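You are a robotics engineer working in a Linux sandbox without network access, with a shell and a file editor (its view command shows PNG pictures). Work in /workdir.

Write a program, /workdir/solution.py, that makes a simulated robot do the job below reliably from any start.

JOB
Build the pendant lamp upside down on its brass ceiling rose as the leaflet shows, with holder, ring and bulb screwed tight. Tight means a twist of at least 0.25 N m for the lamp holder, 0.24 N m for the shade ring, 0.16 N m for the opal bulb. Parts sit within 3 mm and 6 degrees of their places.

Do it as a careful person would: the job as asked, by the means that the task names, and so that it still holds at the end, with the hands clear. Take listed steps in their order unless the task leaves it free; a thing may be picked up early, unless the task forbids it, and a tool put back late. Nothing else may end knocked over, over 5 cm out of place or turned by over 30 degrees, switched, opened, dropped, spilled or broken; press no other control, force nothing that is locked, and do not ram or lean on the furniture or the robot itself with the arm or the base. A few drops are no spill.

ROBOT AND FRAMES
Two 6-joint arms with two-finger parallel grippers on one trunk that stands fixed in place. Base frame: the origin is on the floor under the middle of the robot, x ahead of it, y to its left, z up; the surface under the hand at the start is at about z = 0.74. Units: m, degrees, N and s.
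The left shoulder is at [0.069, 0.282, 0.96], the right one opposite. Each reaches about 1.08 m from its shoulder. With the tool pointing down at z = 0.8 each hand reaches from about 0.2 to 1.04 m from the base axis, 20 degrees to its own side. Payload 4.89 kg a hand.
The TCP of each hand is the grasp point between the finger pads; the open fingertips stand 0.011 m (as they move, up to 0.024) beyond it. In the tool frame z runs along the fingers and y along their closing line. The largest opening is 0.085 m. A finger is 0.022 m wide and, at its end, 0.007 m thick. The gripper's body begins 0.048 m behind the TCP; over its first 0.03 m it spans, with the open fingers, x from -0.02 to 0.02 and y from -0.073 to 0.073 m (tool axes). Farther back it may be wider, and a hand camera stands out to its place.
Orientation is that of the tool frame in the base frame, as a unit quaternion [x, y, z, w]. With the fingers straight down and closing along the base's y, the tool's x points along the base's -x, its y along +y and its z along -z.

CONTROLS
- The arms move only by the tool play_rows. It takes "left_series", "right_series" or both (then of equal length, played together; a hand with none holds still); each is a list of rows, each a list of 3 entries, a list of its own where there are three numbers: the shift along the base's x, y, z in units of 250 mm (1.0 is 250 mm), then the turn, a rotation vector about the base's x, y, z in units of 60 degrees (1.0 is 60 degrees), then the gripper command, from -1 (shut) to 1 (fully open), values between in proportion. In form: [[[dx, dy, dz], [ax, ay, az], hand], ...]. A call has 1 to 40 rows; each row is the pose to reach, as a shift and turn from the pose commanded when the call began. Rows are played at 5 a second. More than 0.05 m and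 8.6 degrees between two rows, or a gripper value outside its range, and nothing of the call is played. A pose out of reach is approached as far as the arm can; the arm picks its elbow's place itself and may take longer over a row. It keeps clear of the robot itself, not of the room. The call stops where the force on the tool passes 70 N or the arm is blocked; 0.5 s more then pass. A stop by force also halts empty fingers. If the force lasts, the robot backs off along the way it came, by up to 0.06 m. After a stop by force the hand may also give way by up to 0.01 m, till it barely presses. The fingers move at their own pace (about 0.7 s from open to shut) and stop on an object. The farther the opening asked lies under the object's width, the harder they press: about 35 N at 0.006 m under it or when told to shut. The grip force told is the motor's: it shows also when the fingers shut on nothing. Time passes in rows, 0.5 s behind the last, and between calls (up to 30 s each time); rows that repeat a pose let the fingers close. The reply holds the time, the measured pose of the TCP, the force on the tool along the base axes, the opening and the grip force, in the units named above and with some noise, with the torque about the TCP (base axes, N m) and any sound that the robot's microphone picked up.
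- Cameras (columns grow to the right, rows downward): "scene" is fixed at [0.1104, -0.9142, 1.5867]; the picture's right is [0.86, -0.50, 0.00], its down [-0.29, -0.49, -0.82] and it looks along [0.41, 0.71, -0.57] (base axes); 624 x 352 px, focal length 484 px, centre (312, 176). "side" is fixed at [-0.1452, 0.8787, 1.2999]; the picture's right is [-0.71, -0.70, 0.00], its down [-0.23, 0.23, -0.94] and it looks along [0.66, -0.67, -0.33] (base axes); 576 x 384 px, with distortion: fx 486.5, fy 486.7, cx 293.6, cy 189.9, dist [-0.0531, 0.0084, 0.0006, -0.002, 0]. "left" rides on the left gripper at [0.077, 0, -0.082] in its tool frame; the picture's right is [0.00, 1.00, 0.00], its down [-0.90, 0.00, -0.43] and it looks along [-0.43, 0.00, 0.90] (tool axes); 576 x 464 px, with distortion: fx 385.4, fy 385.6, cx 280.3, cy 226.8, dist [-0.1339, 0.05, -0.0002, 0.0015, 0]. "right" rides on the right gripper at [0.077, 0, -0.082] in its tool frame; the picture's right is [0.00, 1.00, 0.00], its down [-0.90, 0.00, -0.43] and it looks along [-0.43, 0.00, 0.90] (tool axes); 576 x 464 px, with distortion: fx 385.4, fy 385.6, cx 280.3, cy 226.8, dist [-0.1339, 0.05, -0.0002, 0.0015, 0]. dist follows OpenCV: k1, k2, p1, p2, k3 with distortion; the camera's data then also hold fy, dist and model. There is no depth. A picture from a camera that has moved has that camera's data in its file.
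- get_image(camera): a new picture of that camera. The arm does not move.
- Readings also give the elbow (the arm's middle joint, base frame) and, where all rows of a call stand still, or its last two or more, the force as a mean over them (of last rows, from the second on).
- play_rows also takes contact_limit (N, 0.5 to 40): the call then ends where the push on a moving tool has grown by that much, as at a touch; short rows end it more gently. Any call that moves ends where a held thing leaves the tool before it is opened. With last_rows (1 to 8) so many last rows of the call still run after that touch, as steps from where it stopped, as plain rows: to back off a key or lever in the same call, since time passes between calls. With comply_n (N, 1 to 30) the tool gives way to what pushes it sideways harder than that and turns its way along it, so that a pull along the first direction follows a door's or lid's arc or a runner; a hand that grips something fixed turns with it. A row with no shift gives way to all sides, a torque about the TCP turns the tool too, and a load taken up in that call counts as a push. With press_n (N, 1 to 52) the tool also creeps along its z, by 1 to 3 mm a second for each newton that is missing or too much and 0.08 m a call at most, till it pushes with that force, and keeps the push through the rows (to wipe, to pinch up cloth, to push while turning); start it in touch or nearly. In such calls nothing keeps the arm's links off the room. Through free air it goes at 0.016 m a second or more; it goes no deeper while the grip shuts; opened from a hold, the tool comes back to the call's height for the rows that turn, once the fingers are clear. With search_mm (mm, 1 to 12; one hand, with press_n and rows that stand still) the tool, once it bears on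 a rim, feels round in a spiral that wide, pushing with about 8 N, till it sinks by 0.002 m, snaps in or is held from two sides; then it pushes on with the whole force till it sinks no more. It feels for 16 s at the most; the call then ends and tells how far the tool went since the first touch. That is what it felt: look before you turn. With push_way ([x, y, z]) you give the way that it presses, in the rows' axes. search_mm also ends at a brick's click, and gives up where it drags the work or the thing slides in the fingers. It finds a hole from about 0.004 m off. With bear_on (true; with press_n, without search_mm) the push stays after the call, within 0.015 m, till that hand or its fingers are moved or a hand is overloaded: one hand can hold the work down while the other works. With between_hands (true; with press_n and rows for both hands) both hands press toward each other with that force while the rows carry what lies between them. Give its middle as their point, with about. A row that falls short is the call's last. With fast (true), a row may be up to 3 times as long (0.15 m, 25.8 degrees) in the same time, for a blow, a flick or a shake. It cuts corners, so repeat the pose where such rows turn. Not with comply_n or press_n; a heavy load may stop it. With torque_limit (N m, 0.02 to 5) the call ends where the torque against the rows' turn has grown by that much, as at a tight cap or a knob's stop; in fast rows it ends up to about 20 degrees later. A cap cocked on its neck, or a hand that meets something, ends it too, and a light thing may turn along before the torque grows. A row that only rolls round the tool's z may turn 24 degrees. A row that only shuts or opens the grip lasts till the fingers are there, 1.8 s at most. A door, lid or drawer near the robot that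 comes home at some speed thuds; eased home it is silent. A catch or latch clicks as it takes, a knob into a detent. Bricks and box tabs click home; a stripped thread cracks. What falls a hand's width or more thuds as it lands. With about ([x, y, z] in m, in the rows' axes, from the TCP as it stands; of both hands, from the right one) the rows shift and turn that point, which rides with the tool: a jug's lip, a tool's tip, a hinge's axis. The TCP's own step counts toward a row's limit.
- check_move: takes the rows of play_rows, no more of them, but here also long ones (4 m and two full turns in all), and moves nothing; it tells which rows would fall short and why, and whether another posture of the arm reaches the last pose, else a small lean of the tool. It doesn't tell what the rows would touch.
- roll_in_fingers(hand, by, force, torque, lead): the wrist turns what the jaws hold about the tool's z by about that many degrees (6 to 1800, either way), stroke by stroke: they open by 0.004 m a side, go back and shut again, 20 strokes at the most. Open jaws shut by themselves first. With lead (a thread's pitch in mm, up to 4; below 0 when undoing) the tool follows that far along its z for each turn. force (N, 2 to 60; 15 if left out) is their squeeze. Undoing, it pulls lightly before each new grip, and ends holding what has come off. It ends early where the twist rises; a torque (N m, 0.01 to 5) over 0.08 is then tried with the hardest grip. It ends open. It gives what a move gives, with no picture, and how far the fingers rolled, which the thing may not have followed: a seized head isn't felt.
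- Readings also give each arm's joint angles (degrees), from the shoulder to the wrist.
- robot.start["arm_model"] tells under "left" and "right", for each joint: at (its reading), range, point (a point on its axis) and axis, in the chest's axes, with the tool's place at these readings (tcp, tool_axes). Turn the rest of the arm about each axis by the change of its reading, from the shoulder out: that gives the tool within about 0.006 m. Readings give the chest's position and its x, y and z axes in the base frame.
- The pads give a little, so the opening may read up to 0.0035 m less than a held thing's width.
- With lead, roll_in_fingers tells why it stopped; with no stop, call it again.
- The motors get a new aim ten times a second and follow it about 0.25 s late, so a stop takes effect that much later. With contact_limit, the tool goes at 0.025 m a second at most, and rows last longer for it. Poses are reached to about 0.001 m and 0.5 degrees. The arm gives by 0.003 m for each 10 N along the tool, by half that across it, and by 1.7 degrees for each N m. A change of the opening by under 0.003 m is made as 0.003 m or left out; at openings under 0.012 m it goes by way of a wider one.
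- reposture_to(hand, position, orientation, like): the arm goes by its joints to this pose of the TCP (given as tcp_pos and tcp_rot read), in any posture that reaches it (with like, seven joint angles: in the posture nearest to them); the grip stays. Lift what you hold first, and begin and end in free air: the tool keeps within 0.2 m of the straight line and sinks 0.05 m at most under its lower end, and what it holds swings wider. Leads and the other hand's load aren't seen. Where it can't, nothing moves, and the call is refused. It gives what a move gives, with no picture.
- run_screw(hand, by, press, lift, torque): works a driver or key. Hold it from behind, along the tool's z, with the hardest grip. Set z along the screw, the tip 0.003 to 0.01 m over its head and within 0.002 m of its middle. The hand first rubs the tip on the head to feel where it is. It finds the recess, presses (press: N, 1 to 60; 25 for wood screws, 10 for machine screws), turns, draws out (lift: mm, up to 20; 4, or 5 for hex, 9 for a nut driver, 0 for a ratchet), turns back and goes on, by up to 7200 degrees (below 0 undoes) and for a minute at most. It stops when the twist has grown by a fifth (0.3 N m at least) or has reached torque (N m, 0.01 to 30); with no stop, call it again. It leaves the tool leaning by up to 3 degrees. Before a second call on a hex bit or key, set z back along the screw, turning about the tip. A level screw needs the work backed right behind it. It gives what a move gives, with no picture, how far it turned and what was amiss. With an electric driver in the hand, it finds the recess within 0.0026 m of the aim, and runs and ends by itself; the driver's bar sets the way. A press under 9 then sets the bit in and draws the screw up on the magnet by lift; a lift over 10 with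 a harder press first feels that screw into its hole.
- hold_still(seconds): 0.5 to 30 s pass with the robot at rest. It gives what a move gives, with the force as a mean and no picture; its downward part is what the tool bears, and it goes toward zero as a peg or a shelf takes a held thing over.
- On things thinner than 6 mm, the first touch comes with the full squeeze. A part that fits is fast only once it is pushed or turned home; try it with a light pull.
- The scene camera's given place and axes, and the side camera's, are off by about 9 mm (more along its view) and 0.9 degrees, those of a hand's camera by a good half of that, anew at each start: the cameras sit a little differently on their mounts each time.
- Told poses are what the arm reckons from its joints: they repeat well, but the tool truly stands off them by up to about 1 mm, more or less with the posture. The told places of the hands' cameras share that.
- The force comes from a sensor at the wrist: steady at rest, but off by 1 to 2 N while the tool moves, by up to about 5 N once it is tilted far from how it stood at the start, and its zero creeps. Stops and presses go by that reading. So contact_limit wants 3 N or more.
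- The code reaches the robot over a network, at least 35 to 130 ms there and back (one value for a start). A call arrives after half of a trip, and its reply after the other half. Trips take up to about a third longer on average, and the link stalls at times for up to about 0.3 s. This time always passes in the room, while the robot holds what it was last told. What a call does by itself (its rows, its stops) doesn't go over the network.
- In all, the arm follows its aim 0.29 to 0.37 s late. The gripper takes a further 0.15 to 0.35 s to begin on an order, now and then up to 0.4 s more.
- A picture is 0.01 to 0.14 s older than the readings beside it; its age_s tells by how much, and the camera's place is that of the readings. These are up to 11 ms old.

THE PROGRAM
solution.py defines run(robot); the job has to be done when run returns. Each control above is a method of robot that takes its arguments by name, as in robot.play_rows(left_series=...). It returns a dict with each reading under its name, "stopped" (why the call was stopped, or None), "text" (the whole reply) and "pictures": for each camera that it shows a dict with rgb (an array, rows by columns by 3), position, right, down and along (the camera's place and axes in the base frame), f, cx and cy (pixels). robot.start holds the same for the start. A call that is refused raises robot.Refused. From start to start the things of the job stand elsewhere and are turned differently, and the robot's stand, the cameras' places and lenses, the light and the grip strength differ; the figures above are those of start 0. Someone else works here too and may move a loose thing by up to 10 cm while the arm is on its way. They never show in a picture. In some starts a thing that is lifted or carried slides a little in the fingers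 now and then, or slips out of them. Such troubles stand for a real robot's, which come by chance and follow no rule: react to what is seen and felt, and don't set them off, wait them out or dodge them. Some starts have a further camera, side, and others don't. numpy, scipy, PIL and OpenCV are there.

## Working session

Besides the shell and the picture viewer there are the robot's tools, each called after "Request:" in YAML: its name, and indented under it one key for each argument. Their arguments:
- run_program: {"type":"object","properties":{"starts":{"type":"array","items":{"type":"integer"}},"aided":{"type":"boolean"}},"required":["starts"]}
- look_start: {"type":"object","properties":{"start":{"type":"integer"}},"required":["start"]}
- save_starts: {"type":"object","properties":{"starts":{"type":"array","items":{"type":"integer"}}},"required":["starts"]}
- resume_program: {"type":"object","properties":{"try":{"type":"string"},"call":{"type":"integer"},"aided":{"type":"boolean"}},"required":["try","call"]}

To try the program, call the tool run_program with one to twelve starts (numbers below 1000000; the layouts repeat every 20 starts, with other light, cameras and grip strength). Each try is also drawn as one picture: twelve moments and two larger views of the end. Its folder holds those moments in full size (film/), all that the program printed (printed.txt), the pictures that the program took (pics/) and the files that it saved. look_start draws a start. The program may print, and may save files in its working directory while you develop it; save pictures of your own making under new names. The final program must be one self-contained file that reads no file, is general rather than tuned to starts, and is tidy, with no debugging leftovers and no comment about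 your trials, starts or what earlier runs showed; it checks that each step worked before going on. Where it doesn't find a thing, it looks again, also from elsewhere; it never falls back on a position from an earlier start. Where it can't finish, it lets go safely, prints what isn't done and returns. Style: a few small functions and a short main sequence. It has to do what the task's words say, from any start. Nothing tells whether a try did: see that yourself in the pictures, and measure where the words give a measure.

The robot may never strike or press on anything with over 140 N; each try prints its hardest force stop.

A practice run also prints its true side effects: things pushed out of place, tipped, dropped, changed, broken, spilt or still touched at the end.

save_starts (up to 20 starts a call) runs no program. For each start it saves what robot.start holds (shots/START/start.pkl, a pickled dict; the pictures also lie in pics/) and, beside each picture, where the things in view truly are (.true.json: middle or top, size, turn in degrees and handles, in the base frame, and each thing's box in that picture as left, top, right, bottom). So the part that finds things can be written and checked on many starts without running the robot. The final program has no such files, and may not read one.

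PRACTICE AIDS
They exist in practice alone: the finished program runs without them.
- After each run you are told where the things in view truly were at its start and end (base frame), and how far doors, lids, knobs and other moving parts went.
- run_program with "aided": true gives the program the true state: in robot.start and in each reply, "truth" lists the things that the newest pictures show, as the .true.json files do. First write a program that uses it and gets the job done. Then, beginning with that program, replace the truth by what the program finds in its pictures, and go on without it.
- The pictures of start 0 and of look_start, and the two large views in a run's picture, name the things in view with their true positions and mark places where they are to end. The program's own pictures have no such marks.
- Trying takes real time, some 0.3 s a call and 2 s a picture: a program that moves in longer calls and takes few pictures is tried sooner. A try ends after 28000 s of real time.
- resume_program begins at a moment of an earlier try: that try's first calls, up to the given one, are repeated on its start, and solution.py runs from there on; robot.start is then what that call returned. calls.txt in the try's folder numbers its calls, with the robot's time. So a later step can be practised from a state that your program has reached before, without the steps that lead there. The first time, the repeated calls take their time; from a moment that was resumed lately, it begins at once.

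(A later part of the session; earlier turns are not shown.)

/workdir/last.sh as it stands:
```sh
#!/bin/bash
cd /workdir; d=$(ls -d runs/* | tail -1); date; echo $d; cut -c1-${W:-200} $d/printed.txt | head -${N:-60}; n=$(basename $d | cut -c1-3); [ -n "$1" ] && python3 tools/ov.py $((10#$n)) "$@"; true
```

Request:
run_program:
  starts: [0]
  aided: true

```text
start 0: the program ran to its end; ended at 240 s after 183 calls; force stops 0; side effects: none; picture: runs/011_start0/film.png
truly, at the start (base frame, m): brass ceiling rose middle [0.707, -0.062, 0.789], turned -17.0 degrees; brass collar middle [0.547, 0.011, 0.748], turned 63.0 degrees; walnut sleeve middle [0.785, 0.295, 0.757], turned -116.0 degrees; knurled spacer middle [0.641, 0.339, 0.747], turned -71.0 degrees; brass gallery middle [0.633, 0.101, 0.75], turned -91.0 degrees; shade gasket middle [0.793, 0.187, 0.757], turned -110.0 degrees; shade gasket middle [0.761, 0.101, 0.757], turned -110.0 degrees; green glass shade middle [0.734, -0.273, 0.764], turned -11.0 degrees; lamp holder middle [0.59, 0.266, 0.768], turned 88.0 degrees; shade ring middle [0.532, 0.115, 0.747], turned -116.0 degrees; opal bulb middle [0.535, -0.22, 0.761], turned -105.0 degrees; bulb holder middle [0.565, -0.31, 0.752], turned -90.0 degrees; gasket holder middle [0.777, 0.144, 0.747], turned -110.0 degrees
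truly, at the end (base frame, m): brass ceiling rose middle [0.707, -0.062, 0.789], turned -17.0 degrees; brass collar middle [0.547, 0.011, 0.748], turned 63.0 degrees; walnut sleeve middle [0.785, 0.295, 0.757], turned -116.0 degrees; knurled spacer middle [0.641, 0.339, 0.747], turned -71.0 degrees; brass gallery middle [0.633, 0.101, 0.75], turned -91.0 degrees; shade gasket middle [0.793, 0.188, 0.757], turned -110.0 degrees; shade gasket middle [0.691, 0.232, 0.742], turned -110.0 degrees; green glass shade middle [0.734, -0.273, 0.764], turned -11.0 degrees; lamp holder middle [0.59, 0.266, 0.768], turned 88.0 degrees; shade ring middle [0.532, 0.115, 0.747], turned -116.0 degrees; opal bulb middle [0.535, -0.22, 0.761], turned -105.0 degrees; gasket holder middle [0.777, 0.144, 0.747], turned -110.0 degrees; bulb holder middle [0.565, -0.31, 0.752], turned -90.0 degrees
much as was asked 
table      t230 l [698.5 252.3 764.1] [  0.3   0.  -20.1] F [-0.6  0.2  2.6] T [-0.01  0.01  0.01] gap 10.1 35.0 w -17.1  
up         t236 l [698.7 253.6 779.4] [  0.3   0.  -20.1] F [ 0.   0.5 -0.6] T [-0.07  0.   -0.01] gap 10.1 34.6 w -17.1  
held was <gasket [ -0.1 -23.6  23.8] ax [ 0.008  0.004 -1.   ] s0.00> is <gasket [  0.1 -23.2  23.6] ax [-0.007  0.005 -1.   ] s0.86>
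```

```bash
cd /workdir; N=80 W=150 ./last.sh 0.7 4 1 5 11 13 15 18 20
```

```text
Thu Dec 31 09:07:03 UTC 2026
runs/011_start0
<gasket [760.8 101.1 755. ] ax [-0.008  0.001  1.   ] s0.90>
wall-0.002 t18 l [769.1 123.1 776.8] [  0.    0.  -20.4] F [-0.1  0.2  0.6] T [-0.03 -0.01 -0.01] gap 10.1 34.4 w -7.7  
up         t24 l [768.4 123.5 791.8] [  0.    0.  -20.4] F [-0.3  0.4 -0.5] T [-0.06 -0.04 -0.01] gap 10.1 35.5 w -7.7  
held was <gasket [ -0.2 -23.5  22. ] ax [ 0.008 -0.001 -1.   ] s0.00> is <gasket [  0.  -23.3  21.4] ax [-0.002  0.001 -1.   ] s0.82>
<gasket [760.6 102.  755. ] ax [-0.011  0.002  1.   ] s0.91>
wall-0.001 t39 l [768.5 124.1 777.9] [  0.    0.1 -20. ] F [-0.2 -0.2  0.4] T [ 0.02 -0.04 -0.01] gap 10.1 35.0 w -7.4  
up         t45 l [768.6 124.  793.1] [  0.    0.1 -20. ] F [ 0.1 -0.5 -0.3] T [0.06 0.02 0.  ] gap 10.1 34.5 w -7.3  
held was <gasket [ -0.1 -23.5  23. ] ax [ 0.013 -0.003 -1.   ] s0.00> is <gasket [ -0.1 -23.2  22.5] ax [-0.001  0.005 -1.   ] s0.82>
<gasket [760.8 102.5 755. ] ax [-0.008  0.001  1.   ] s0.91>
wall0      t60 l [767.7 124.2 778.9] [  0.3  -0.1 -20. ] F [-0.1  0.1  0.3] T [-0.02 -0.02 -0.01] gap 10.1 34.6 w -7.3  
up         t66 l [767.8 124.6 794.5] [  0.3  -0.1 -20. ] F [-0.1  0.3 -0.3] T [-0.05 -0.01 -0.01] gap 10.1 35.2 w -7.3  
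held was <gasket [  0.  -23.6  23.8] ax [ 0.007  0.005 -1.   ] s0.00> is <gasket [ -0.4 -23.2  23.2] ax [-0.002  0.009 -1.   ] s0.85>
<gasket [761.1 102.7 755. ] ax [-0.009  0.001  1.   ] s0.91>
wall0.0006 t82 l [769.4 124.6 779.5] [ -0.1   0.1 -20. ] F [ 0.1 -0.2  0.5] T [0.02 0.02 0.01] gap 10.1 35.0 w -7.5  
up         t88 l [769.3 124.6 794.5] [  0.    0.1 -20. ] F [-0.2 -0.1 -0.4] T [ 0.02 -0.02 -0.02] gap 10.1 34.6 w -7.5  
held was <gasket [ -0.1 -23.5  24.6] ax [ 0.011 -0.003 -1.   ] s0.00> is <gasket [ -0.1 -23.2  24.2] ax [-0.005 -0.001 -1.   ] s0.82>
<gasket [761.6 103.1 755. ] ax [-0.008  0.001  1.   ] s0.90>
wall0      t105 l [769.8 125.3 779.4] [  0.3   0.  -20.1] F [ 0.1 -0.3  0.6] T [ 0.05  0.02 -0.02] gap 10.1 20.5 w -7.5  
up         t111 l [769.8 125.1 794.4] [  0.3   0.  -20.1] F [-0.4  0.1 -0.6] T [ 0.   -0.05 -0.01] gap 10.1 21.1 w -7.5  
held was <gasket [ -0.1 -23.6  23.8] ax [ 0.009  0.004 -1.   ] s0.00> is <gasket [ -0.1 -23.4  24.4] ax [-0.005  0.014 -1.   ] s0.85>
<gasket [762.2 103.5 755. ] ax [-0.011 -0.001  1.   ] s0.92>
out0.052   t125 l [761.7 103.8 770.3] [  0.1   0.  -20.1] F [-0.2 -0.2  0.3] T [ 0.04 -0.01 -0.01] gap 52.5 0.1 w -5.8  
up         t131 l [762.  103.9 773.4] [  0.1   0.  -20.1] F [-0.3 -0.3 -0.2] T [ 0.04 -0.02 -0.03] gap 52.7 0.8 w -5.8  
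held was <gasket [-0. -0. 15.] ax [ 0.011 -0.003 -1.   ] s0.00> is <gasket [ 0.4 -1.6 16.8] ax [-0.005 -0.    -1.   ] s0.50>
[('gasket', [0.793, 0.187, 0.757], -110.0, 0), ('gasket', [0.762, 0.104, 0.757], -110.0, 0)]
<gasket [762.5 103.1 755. ] ax [-0.011 -0.002  1.   ] s0.93>
out0.05    t145 l [762.7 103.  770.9] [  0.1   0.  -20. ] F [-0.3  0.1  0.3] T [-0.01 -0.05 -0.01] gap 49.1 0.2 w -5.8  
up         t151 l [762.9 103.  774.6] [  0.1   0.  -20. ] F [-0.6  0.  -0.3] T [ 0.01 -0.08 -0.03] gap 50.4 0.5 w -5.8  
held was <gasket [-0. -0. 15.] ax [ 0.01  -0.003 -1.   ] s0.00> is <gasket [ 1.7  2.4 16.5] ax [ 0.018  0.004 -1.   ] s0.40>
[('gasket', [0.793, 0.187, 0.757], -110.0, 0), ('gasket', [0.762, 0.103, 0.757], -110.0, 0)]
<gasket [762.4 102.9 755. ] ax [-0.009  0.002  1.   ] s0.90>
out0.047   t164 l [761.4 102.6 770.5] [ -0.3   0.1 -20.1] F [-0.5 -0.2  0.2] T [ 0.02 -0.04 -0.02] gap 46.8 0.6 w -5.9  
up         t170 l [761.4 102.8 774.7] [ -0.3   0.1 -20.1] F [-0.1  0.  -0.4] T [-0.01  0.   -0.03] gap 47.3 1.3 w -5.9  
held was <gasket [-0.   0.1 15. ] ax [ 0.01  -0.008 -1.   ] s0.00> is <gasket [ 1.4  2.5 15.4] ax [-0.007 -0.001 -1.   ] s0.38>
[('gasket', [0.793, 0.187, 0.757], -110.0, 0), ('gasket', [0.762, 0.102, 0.757], -110.0, 0)]
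<gasket [762.8 103.  755. ] ax [-0.008  0.001  1.   ] s0.93>
<gasket [690.7 230.4 740. ] ax [-0.01 -0.    1.  ] s0.88>
touch      t204 l [698.9 252.4 763.9] [ -0.1  -0.2 -19.6] F [-0.4 -0.7  0.5] T [ 0.11 -0.03  0.  ] gap 18.5 0.0 w -16.7 stop 4 (left): the force on th
table      t207 l [698.9 252.4 764. ] [ -0.1  -0.2 -19.6] F [-0.2 -0.1  0.3] T [ 0.02 -0.02  0.  ] gap 10.1 34.8 w -16.7  
up         t212 l [698.6 252.4 778.5] [ -0.1  -0.2 -19.6] F [-0.5 -0.4 -0.3] T [ 0.06 -0.08  0.  ] gap 10.1 35.0 w -16.7  
held was <gasket [  0.3 -23.5  24. ] ax [ 0.005 -0.005 -1.   ] s0.00> is <gasket [  0.2 -23.2  23.6] ax [-0.01  -0.002 -1.   ] s0.87>
<gasket [690.7 230.8 740. ] ax [-0.008  0.     1.   ] s0.88>
touch      t227 l [698.4 252.3 764.1] [  0.3   0.  -20.1] F [-0.1  0.3  0.5] T [-0.03  0.01  0.02] gap 18.9 0.0 w -17.1 stop 4 (left): the force on th
table      t230 l [698.5 252.3 764.1] [  0.3   0.  -20.1] F [-0.6  0.2  2.6] T [-0.01  0.01  0.01] gap 10.1 35.0 w -17.1  
up         t236 l [698.7 253.6 779.4] [  0.3   0.  -20.1] F [ 0.   0.5 -0.6] T [-0.07  0.   -0.01] gap 10.1 34.6 w -17.1  
held was <gasket [ -0.1 -23.6  23.8] ax [ 0.008  0.004 -1.   ] s0.00> is <gasket [  0.1 -23.2  23.6] ax [-0.007  0.005 -1.   ] s0.86>
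                                                                                                                                                      
```

View /workdir/tmp/a.png

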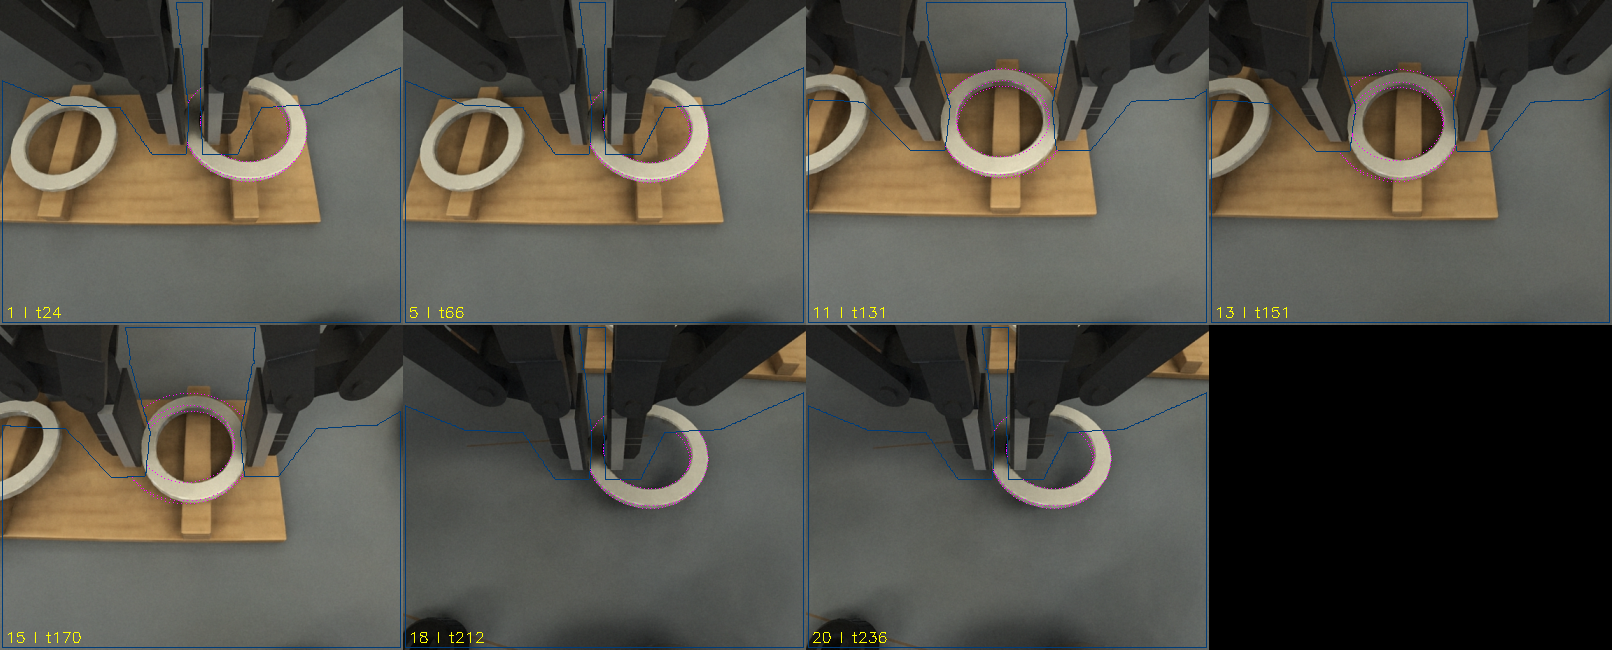

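```bash
cd /workdir && ls -la . src tools tmp runs && cat src/a_shapes.py
```

```text
.:
total 72
drwxr-xr-x 10 agent agent  4096 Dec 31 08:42 .
drwxr-xr-x 22 root  root   4096 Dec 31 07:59 ..
drwxr-xr-x  2 agent agent  4096 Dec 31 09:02 __pycache__
-rwxr-xr-x  1 agent agent   207 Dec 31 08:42 last.sh
-rwxr-xr-x  1 agent agent   129 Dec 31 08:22 mk.sh
drwxr-xr-x  2 agent agent  4096 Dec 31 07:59 pics
drwxr-xr-x 12 agent agent  4096 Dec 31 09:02 runs
drwxr-xr-x 22 agent agent  4096 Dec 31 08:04 shots
-rw-r--r--  1 agent agent 22113 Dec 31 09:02 solution.py
drwxr-xr-x  2 agent agent  4096 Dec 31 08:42 src
drwxr-xr-x  3 agent agent  4096 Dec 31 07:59 start0
drwxr-xr-x  2 agent agent  4096 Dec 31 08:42 tmp
drwxr-xr-x  2 agent agent  4096 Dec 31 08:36 tools

runs:
total 48
drwxr-xr-x 12 agent agent 4096 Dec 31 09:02 .
drwxr-xr-x 10 agent agent 4096 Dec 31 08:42 ..
drwxr-xr-x  4 agent agent 4096 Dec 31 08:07 002_start0
drwxr-xr-x  4 agent agent 4096 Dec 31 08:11 003_start0
drwxr-xr-x  4 agent agent 4096 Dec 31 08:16 004_start0
drwxr-xr-x  4 agent agent 4096 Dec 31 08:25 005_start0
drwxr-xr-x  4 agent agent 4096 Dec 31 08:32 006_start0
drwxr-xr-x  4 agent agent 4096 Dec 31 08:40 007_start0
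drwxr-xr-x  4 agent agent 4096 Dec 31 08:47 008_start0
drwxr-xr-x  4 agent agent 4096 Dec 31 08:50 009_start0
drwxr-xr-x  4 agent agent 4096 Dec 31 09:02 010_start0
drwxr-xr-x  4 agent agent 4096 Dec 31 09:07 011_start0

src:
total 28
drwxr-xr-x  2 agent agent 4096 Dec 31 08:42 .
drwxr-xr-x 10 agent agent 4096 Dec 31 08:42 ..
-rw-r--r--  1 agent agent 5928 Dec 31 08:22 a_shapes.py
-rw-r--r--  1 agent agent 6955 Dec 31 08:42 b_view.py
-rw-r--r--  1 agent agent 3079 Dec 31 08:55 c_arm.py

tmp:
total 5468
drwxr-xr-x  2 agent agent    4096 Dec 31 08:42 .
drwxr-xr-x 10 agent agent    4096 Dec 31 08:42 ..
-rw-r--r--  1 agent agent 1213790 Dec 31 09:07 a.png
-rw-r--r--  1 agent agent 2276994 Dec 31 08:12 b.png
-rw-r--r--  1 agent agent    3015 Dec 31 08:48 e0.py
-rw-r--r--  1 agent agent    1003 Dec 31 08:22 e1.py
-rw-r--r--  1 agent agent     561 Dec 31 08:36 e2.py
-rw-r--r--  1 agent agent    1827 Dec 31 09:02 e3.py
-rw-r--r--  1 agent agent 2049596 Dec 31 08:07 m.png
-rw-r--r--  1 agent agent   26541 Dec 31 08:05 summ.txt

tools:
total 44
drwxr-xr-x  2 agent agent 4096 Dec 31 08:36 .
drwxr-xr-x 10 agent agent 4096 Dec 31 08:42 ..
-rw-r--r--  1 agent agent 1309 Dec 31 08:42 dev.py
-rw-r--r--  1 agent agent 7191 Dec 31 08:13 geo.py
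-rw-r--r--  1 agent agent 2037 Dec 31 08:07 lib0.py
-rw-r--r--  1 agent agent  621 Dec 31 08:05 mont.py
-rw-r--r--  1 agent agent 1402 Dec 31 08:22 ov.py
-rw-r--r--  1 agent agent  678 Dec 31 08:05 summ.py
-rw-r--r--  1 agent agent 1466 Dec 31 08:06 summ2.py
-rw-r--r--  1 agent agent  221 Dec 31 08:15 truth.py
"""Builds the pendant lamp upside down on its ceiling rose."""
import cv2
import numpy as np
from scipy.spatial.transform import Rotation as Rot

MM = 0.001
TABLE = 0.74
X, Y, UP = np.eye(3)
DOWN = Rot.from_quat([0, 1, 0, 0])
CAMERA_AT = np.array([0.077, 0, -0.081])
CAMERA_AXES = np.array([[0, 1, 0], [-0.9027, 0, -0.4303], [-0.4303, 0, 0.9027]]).T

# Half sections of the turned parts in mm: radius, height, and 1 where the corner shows as a line.
SECTIONS = {name: np.array(corners, float) for name, corners in {
    "rose": [(0, 0, 0), (54.6, 0.5, 0), (55.1, 11.7, 1), (45, 15, 0), (33, 17.5, 0), (22, 19, 1),
             (20.1, 21.9, 1), (4.8, 22, 0), (4.8, 97.6, 0), (4.3, 99, 1), (0, 99, 0)],
    "collar": [(5.5, 0, 0), (18, 0.7, 0), (18, 15, 0), (17.2, 16, 1), (5.9, 16, 0), (5.3, 15, 1)],
    "sleeve": [(5.4, 0, 0), (14, 0.8, 0), (14, 33.3, 1), (13.3, 34, 0), (5.9, 34, 0), (5.3, 33.3, 1)],
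    "spacer": [(5.3, 0, 0), (11.4, 0.7, 0), (11.5, 12.9, 0), (10.4, 14, 0), (6.2, 14, 0), (5.2, 13, 1)],
    "gallery": [(6, 0, 0), (27, 0, 0), (29, 2, 0), (29.1, 20, 1), (27, 20, 1), (27, 3, 0), (6.3, 3, 1)],
    "holder": [(0, 0, 0), (18.6, 1, 0), (18.6, 20.7, 0), (28, 20.7, 0), (28.1, 24.8, 1), (19.6, 25, 0),
               (19.6, 53.5, 0), (17.6, 56, 0), (14.5, 56, 0), (13.4, 54.8, 1), (13.4, 35.5, 0),
               (3.8, 35.5, 1), (0, 35.5, 0)],
    "ring": [(20.4, 0, 0), (26, 0.6, 0), (25.9, 14.6, 1), (23, 15, 0), (20.2, 14.2, 1)],
    "gasket": [(20.4, 0, 0), (27.8, 0.2, 0), (28.1, 3.9, 1), (20.2, 3.9, 1)],
    "shade": [(20.5, 0, 0), (40, 0, 0), (58, 6, 0), (73.6, 16.1, 0), (78.8, 27.1, 0), (80.3, 48, 1),
              (76.8, 48, 1), (75.5, 30, 0), (69, 18, 0), (56, 9, 0), (40, 3.7, 0), (20.5, 3.7, 1)],
    "bulb": [(0, 0, 0), (10, 0, 0), (12.6, 0.9, 0), (13.1, 19.6, 1), (13.7, 20, 0), (14.7, 25.2, 0),
             (22.3, 40.5, 0), (23.9, 51.5, 0), (20.3, 63, 0), (12, 71.3, 0), (0, 74.2, 0)],
    "block": [(13.4, 0, 0), (40, 0, -1), (40, 24, -1), (13.5, 24, 1)],
}.items()}


def unit(v):
    return v / (np.linalg.norm(v, axis=-1, keepdims=True) + 1e-12)


def turn(axis, degrees):
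    return Rot.from_rotvec(unit(np.asarray(axis, float)) * degrees, degrees=True)


def apart(a, b):
    """Distance between two places as seen from above."""
    return np.linalg.norm((np.asarray(a) - b)[..., :2], axis=-1)


def at_height(place, z):
    return np.array([place[0], place[1], z])


def tip_reach(gap):
    """How far the fingertips stand beyond the TCP at this opening."""
    return np.sqrt(0.057 ** 2 - (gap / 2 - 0.006) ** 2) - 0.033


def section_raster(section):
    raster = np.zeros((440, 360), np.uint8)
    cv2.fillPoly(raster, [np.round(section[:, :2] * 4 + [4, 8]).astype(np.int32)], 1)
    raster[:, :4] = raster[:, 4:5]
    return cv2.erode(raster, np.ones((3, 3), np.uint8)) > 0


RASTERS = {name: section_raster(section) for name, section in SECTIONS.items()}


class Body:
    """A turned part: the middle of its foot and the direction of its axis."""

    def __init__(self, kind, foot, axis=UP):
        self.kind, self.foot, self.axis = kind, np.array(foot, float), unit(np.array(axis, float))
        self.radius, self.height = SECTIONS[kind][:, :2].max(0) * MM
        self.middle = self.along(self.height / 2)
        self.tilt = np.degrees(np.arccos(np.clip(self.axis[2], -1, 1)))
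        side = unit(np.cross([0.31, 0.95, 0.02], self.axis))
        self.frame = np.c_[side, np.cross(self.axis, side), self.axis]
        self.support = 0.0

    def along(self, height):
        return self.foot + self.axis * height

    def moved(self, shift, spin=Rot.identity(), pivot=None):
        pivot = self.middle if pivot is None else pivot
        return Body(self.kind, pivot + shift + spin.apply(self.foot - pivot), spin.apply(self.axis))

    def contains(self, points):
        local = (points - self.foot) @ self.frame * 4 / MM
        rows = np.clip(local[..., 2] + 8.5, 0, 439).astype(int)
        return RASTERS[self.kind][rows, np.minimum(np.hypot(local[..., 0], local[..., 1]) + 4.5, 359).astype(int)]

    def rings(self, count=24):
        """Points round every corner of the section."""
        angle = np.linspace(0, 2 * np.pi, count, endpoint=False)
        r, z = SECTIONS[self.kind][:, :2].T[:, :, None] * MM
        return self.foot + np.stack([r * np.cos(angle), r * np.sin(angle), z + 0 * angle], -1) @ self.frame.T

    def outline(self, eye):
        """Points and tangents of the lines that the part shows toward the eye, hidden ones included."""
        local = (eye - self.foot) @ self.frame / MM
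        away, bearing = np.hypot(*local[:2]), np.arctan2(local[1], local[0])
        section = SECTIONS[self.kind]
        steps = np.roll(section, -1, 0) - section

        def faces(i, angle):
            return steps[i, 1] * (away * np.cos(angle - bearing) - section[i, 0]) > steps[i, 0] * (local[2] - section[i, 1])

        found = []
        for i, ((r, z, line), (dr, dz, _)) in enumerate(zip(section, steps)):
            if line < 0:
                continue
            angle = np.linspace(0, 2 * np.pi, int(20 + 3 * r), endpoint=False)
            before, after = faces(i - 1, angle), faces(i, angle)
            found += [(r, z, a, 0, 0, 1) for a in angle[(before != after) | (before & (line > 0))] if r > 0]
            grazing = (dr * (local[2] - z) / dz + r) / away if dz else 2
            if abs(grazing) < 1 and r + r + dr > 0:
                count = max(1, int(np.hypot(dr, dz) / 2))
                found += [(r + t * dr, z + t * dz, bearing + side * np.arccos(grazing), dr, dz, 0)
                          for t in (np.arange(count) + 0.5) / count for side in (1, -1)]
        r, z, angle, dr, dz, around = np.array(found).T
        c, s = np.cos(angle), np.sin(angle)
        points = self.foot + np.c_[r * c, r * s, z] * MM @ self.frame.T
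        return points, unit(np.c_[dr * c - around * s, dr * s + around * c, dz]) @ self.frame.T
```

```bash
cd /workdir && cat src/b_view.py src/c_arm.py
```

```text
class View:
    """A picture of a hand camera. The mount is the camera's shift and turn from its told place."""

    def __init__(self, picture, tcp, gap, mount):
        self.picture, self.tcp = picture, np.array(tcp)
        self.told = Rot.from_matrix(np.c_[picture["right"], picture["down"], picture["along"]]).as_matrix()
        self.tool = Rot.from_matrix(self.told @ CAMERA_AXES.T)
        self.tones = cv2.GaussianBlur(np.sqrt(picture["rgb"].astype(np.float32) + 4), (0, 0), 0.8)
        self.slopes = np.stack(np.gradient(self.tones, axis=(1, 0)), -1)
        self.gap = gap
        self.set_mount(mount)

    def set_mount(self, mount):
        self.axes = self.told @ Rot.from_rotvec(mount[3:]).as_matrix()
        self.eye = self.tcp + self.tool.apply(CAMERA_AT) + self.told @ mount[:3]
        self.open = self.past_fingers(1.2 * MM if mount.any() else 7 * MM)

    def past_fingers(self, margin):
        """The mask of the pixels that the gripper doesn't hide."""
        mask = np.ones(self.tones.shape[:2], np.uint8)
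        pad, tip = self.gap / 2 - margin, tip_reach(self.gap) + margin
        finger = (0.011, [(pad, tip), (pad + 0.013 + 2 * margin, tip), (pad, tip - 0.04), (pad + 0.019 + 2 * margin, tip - 0.04)])
        links = (0.016, [(pad + 0.001, tip - 0.039), (pad + 0.034 + 2 * margin, tip - 0.043), (0.075, -0.05), (min(pad + 0.001, 0.02), -0.05)])
        for side in (1, -1):
            for half, corners in (finger, links):
                box = [(x, side * y, z) for y, z in corners for x in (half + margin, -half - margin)]
                pixels = self.project(self.tcp + self.tool.apply(box)).astype(np.int32)
                cv2.fillConvexPoly(mask, cv2.convexHull(pixels), 0)
        mask[:3] = mask[-3:] = mask[:, :3] = mask[:, -3:] = 0
        return mask > 0

    def project(self, points):
        p = self.picture
        local = (points - self.eye) @ self.axes
        x, y = np.moveaxis(local[..., :2] / np.maximum(local[..., 2:], 0.005), -1, 0)
        k1, k2, p1, p2, k3 = p.get("dist", np.zeros(5))
        r = np.minimum(x * x + y * y, 1.5)
        gain = 1 + r * (k1 + r * (k2 + r * k3))
        u = x * gain + 2 * p1 * x * y + p2 * (r + 2 * x * x)
        v = y * gain + p1 * (r + 2 * y * y) + 2 * p2 * x * y
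        return np.stack([u * p["f"] + p["cx"], v * p.get("fy", p["f"]) + p["cy"]], -1)

    def lines(self, body, others=()):
        """The visible points of a part's outline, their pixels, and the outline's normals there."""
        points, tangents = body.outline(self.eye)
        rays = points[:, None] + unit(self.eye - points)[:, None] * np.r_[1:30:0.7, 30:160:1.5][:, None] * MM
        seen = read(self.open, self.project(points))
        for solid in (body, *others):
            seen &= ~solid.contains(rays).any(1)
        points, pixels = points[seen], self.project(points[seen])
        ahead = unit(self.project(points + 0.1 * MM * tangents[seen]) - pixels)
        return points, pixels, ahead[:, ::-1] * [1, -1]

    def edges(self, pixels, normals, width):
        """Along each normal: how many pixels off the likeliest edge lies, and a weight for it."""
        if not len(pixels):
            return np.zeros(0), np.zeros(0)
        offsets = np.arange(-width - 1, width + 1.01, 0.25)
        spots = (pixels[:, None] + normals[:, None] * offsets[:, None]).astype(np.float32)
        tones = cv2.remap(self.tones, spots[..., 0], spots[..., 1], cv2.INTER_CUBIC, borderMode=cv2.BORDER_REPLICATE)
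        rise = np.linalg.norm(tones[:, 4:] - tones[:, :-4], axis=2)
        before, here, after, offsets = rise[:, :-2], rise[:, 1:-1], rise[:, 2:], offsets[3:-3]
        peaks = (here >= before) & (here > after)
        best = np.arange(len(pixels)), (peaks * here * np.exp(-(offsets / width) ** 2)).argmax(1)
        fine = 0.125 * (before - after)[best] / np.minimum((before - 2 * here + after)[best], -1e-6)
        return offsets[best[1]] + fine * peaks[best], np.clip(here[best] / 0.4 - 0.25, 0, 1) * peaks[best]

    def pull(self, points, normals, pivot):
        """Pixels along the normals for each unit of shift and of turn about the pivot."""
        rates = (self.project(points[:, None] + 1e-5 * np.eye(3)) - self.project(points)[:, None]) / 1e-5
        across = (rates * normals[:, None]).sum(2)
        return np.c_[across, np.cross(points - pivot, across)]


def read(image, pixels):
    """The image's values at these pixels, or at the nearest of its border."""
    columns = np.clip(pixels[..., 0] + 0.5, 0, image.shape[1] - 1).astype(int)
    return image[np.clip(pixels[..., 1] + 0.5, 0, image.shape[0] - 1).astype(int), columns]


def freedoms(shifts=(), turns=()):
    """Ways in which a part may be off, one to a row, each as long as is likely (m, degrees)."""
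    return np.array([np.r_[s, 0, 0, 0] for s in shifts] + [np.r_[0, 0, 0, np.radians(t)] for t in turns])


def slide(view, body, first, second, others=()):
    """Shifts a part by up to these two vectors to where its outline best meets the picture's edges."""
    points, pixels, normals = view.lines(body, others)
    if len(points) < 10:
        return body
    keep = slice(None, None, 1 + len(points) // 150)
    moves = [view.project(points[keep] + way) - pixels[keep] for way in (first, second)]
    counts = [2 * int(min(np.linalg.norm(m, axis=1).mean() / 1.3, 22)) + 3 for m in moves]
    a, b = (g.ravel() for g in np.meshgrid(*[np.linspace(-1, 1, n) for n in counts]))
    slopes = read(view.slopes, pixels[keep] + a[:, None, None] * moves[0] + b[:, None, None] * moves[1])
    across, along = (np.linalg.norm(np.einsum("gpcd,pd->gpc", slopes, n), axis=2)
                     for n in (normals[keep], normals[keep, ::-1] * [1, -1]))
    best = np.tanh(np.maximum(across - along, 0) / 0.7).mean(1).argmax()
    return body.moved(a[best] * first + b[best] * second)


def fit(views, body, ways, others=(), widths=(3, 2, 1.5, 1.5)):
    """Moves a part in the given ways onto the edges; its support is the share of its outline found."""
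    total, support = np.zeros(len(ways)), 0.0
    for width in widths:
        rows = []
        for view in views:
            points, pixels, normals = view.lines(body, others)
            rows.append(np.c_[view.pull(points, normals, body.middle) @ ways.T, np.c_[view.edges(pixels, normals, width)]])
        rows = np.vstack(rows)
        if len(rows) < 20:
            return body.moved(0)
        rates, offsets, strength, step = rows[:, :-2], rows[:, -2], rows[:, -1], 0 * total
        for _ in range(4):
            weighted = rates.T * strength / (1 + ((offsets - rates @ step) / (0.3 * width)) ** 2)
            step = np.linalg.solve(weighted @ rates + np.eye(len(ways)), weighted @ offsets - total)
        total, twist = total + step, step @ ways
        body = body.moved(twist[:3], Rot.from_rotvec(twist[3:]))
        support = np.mean(strength * (abs(offsets - rates @ step) < 0.9))
    body.support = support
    return body


class Trouble(Exception):
    """A step didn't work."""


class Arm:
    """One arm, moved by absolute poses of its TCP."""

    def __init__(self, robot, side):
        self.robot, self.side = robot, side
        self.mount = np.zeros(6)
        self.note(robot.start)
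        self.aim, self.aim_rot, self.opening = self.pos, self.rot, self.gap
        self.shoulder = np.add(robot.start["arm_model"][side]["point"][0], robot.start["chest position"])

    def note(self, reply):
        def reading(name):
            return np.array(reply[f"{self.side}_{name}"], float)
        self.reply = reply
        self.pos, self.rot = reading("tcp_pos"), Rot.from_quat(reading("tcp_rot"))
        self.force, self.torque = reading("wrist_force"), reading("ft_torque")
        self.gap, self.wrist = float(reading("finger_gap")), reading("joint angles")[-1]

    def play(self, steps, **options):
        """Plays (shift, turn in degrees) rows from the aimed pose; tells whether all were played."""
        grip = float(np.clip(self.opening / 0.0425 - 1, -1, 1))
        rows = [[(shift / 0.25).tolist(), (spin / 60).tolist(), grip] for shift, spin in steps]
        self.note(self.robot.play_rows(**{f"{self.side}_series": rows}, **options))
        self.aim, self.aim_rot = self.aim + steps[-1][0], Rot.from_rotvec(steps[-1][1], degrees=True) * self.aim_rot
        strayed = np.linalg.norm(self.aim - self.pos) > 1.5 * MM or (self.aim_rot * self.rot.inv()).magnitude() > 0.02
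        if self.reply["stopped"] or (strayed and np.linalg.norm(self.force) < 2):
            self.aim, self.aim_rot = self.pos, self.rot
        elif "press_n" in options:
            self.aim = at_height(self.aim, self.pos[2] - (1 + 0.3 * self.force[2]) * MM)
        return not self.reply["stopped"]

    def go(self, pos, rot=None, speed=0.2, spin_speed=40, **options):
        """Goes straight to a pose; tells whether it went all the way."""
        rot = self.aim_rot if rot is None else rot
        while True:
            shift, spin = pos - self.aim, (rot * self.aim_rot.inv()).as_rotvec(degrees=True)
            count = int(max(np.linalg.norm(shift) / speed, np.linalg.norm(spin) / spin_speed) * 5) + 1
            done = self.play([(shift * i / count, spin * i / count) for i in range(1, min(count, 40) + 1)], **options)
            if count <= 40 or not done:
                return done

    def settle(self, pos, rot):
        """Goes to a pose and takes out what the joints' friction leaves."""
        self.go(pos, rot, speed=0.08)
        for _ in range(3):
            if np.linalg.norm(pos - self.pos) < 0.25 * MM:
                break
            self.go(self.aim + 0.8 * (pos - self.pos), rot * self.rot.inv() * self.aim_rot)

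    def stay(self, rows=1, **options):
        return self.play([(np.zeros(3), np.zeros(3))] * rows, **options)

    def grip(self, opening):
        self.opening = opening
        self.stay()

    def look(self):
        picture = self.robot.get_image(camera=self.side)["pictures"][self.side]
        return View(picture, self.pos, self.gap, self.mount)
```

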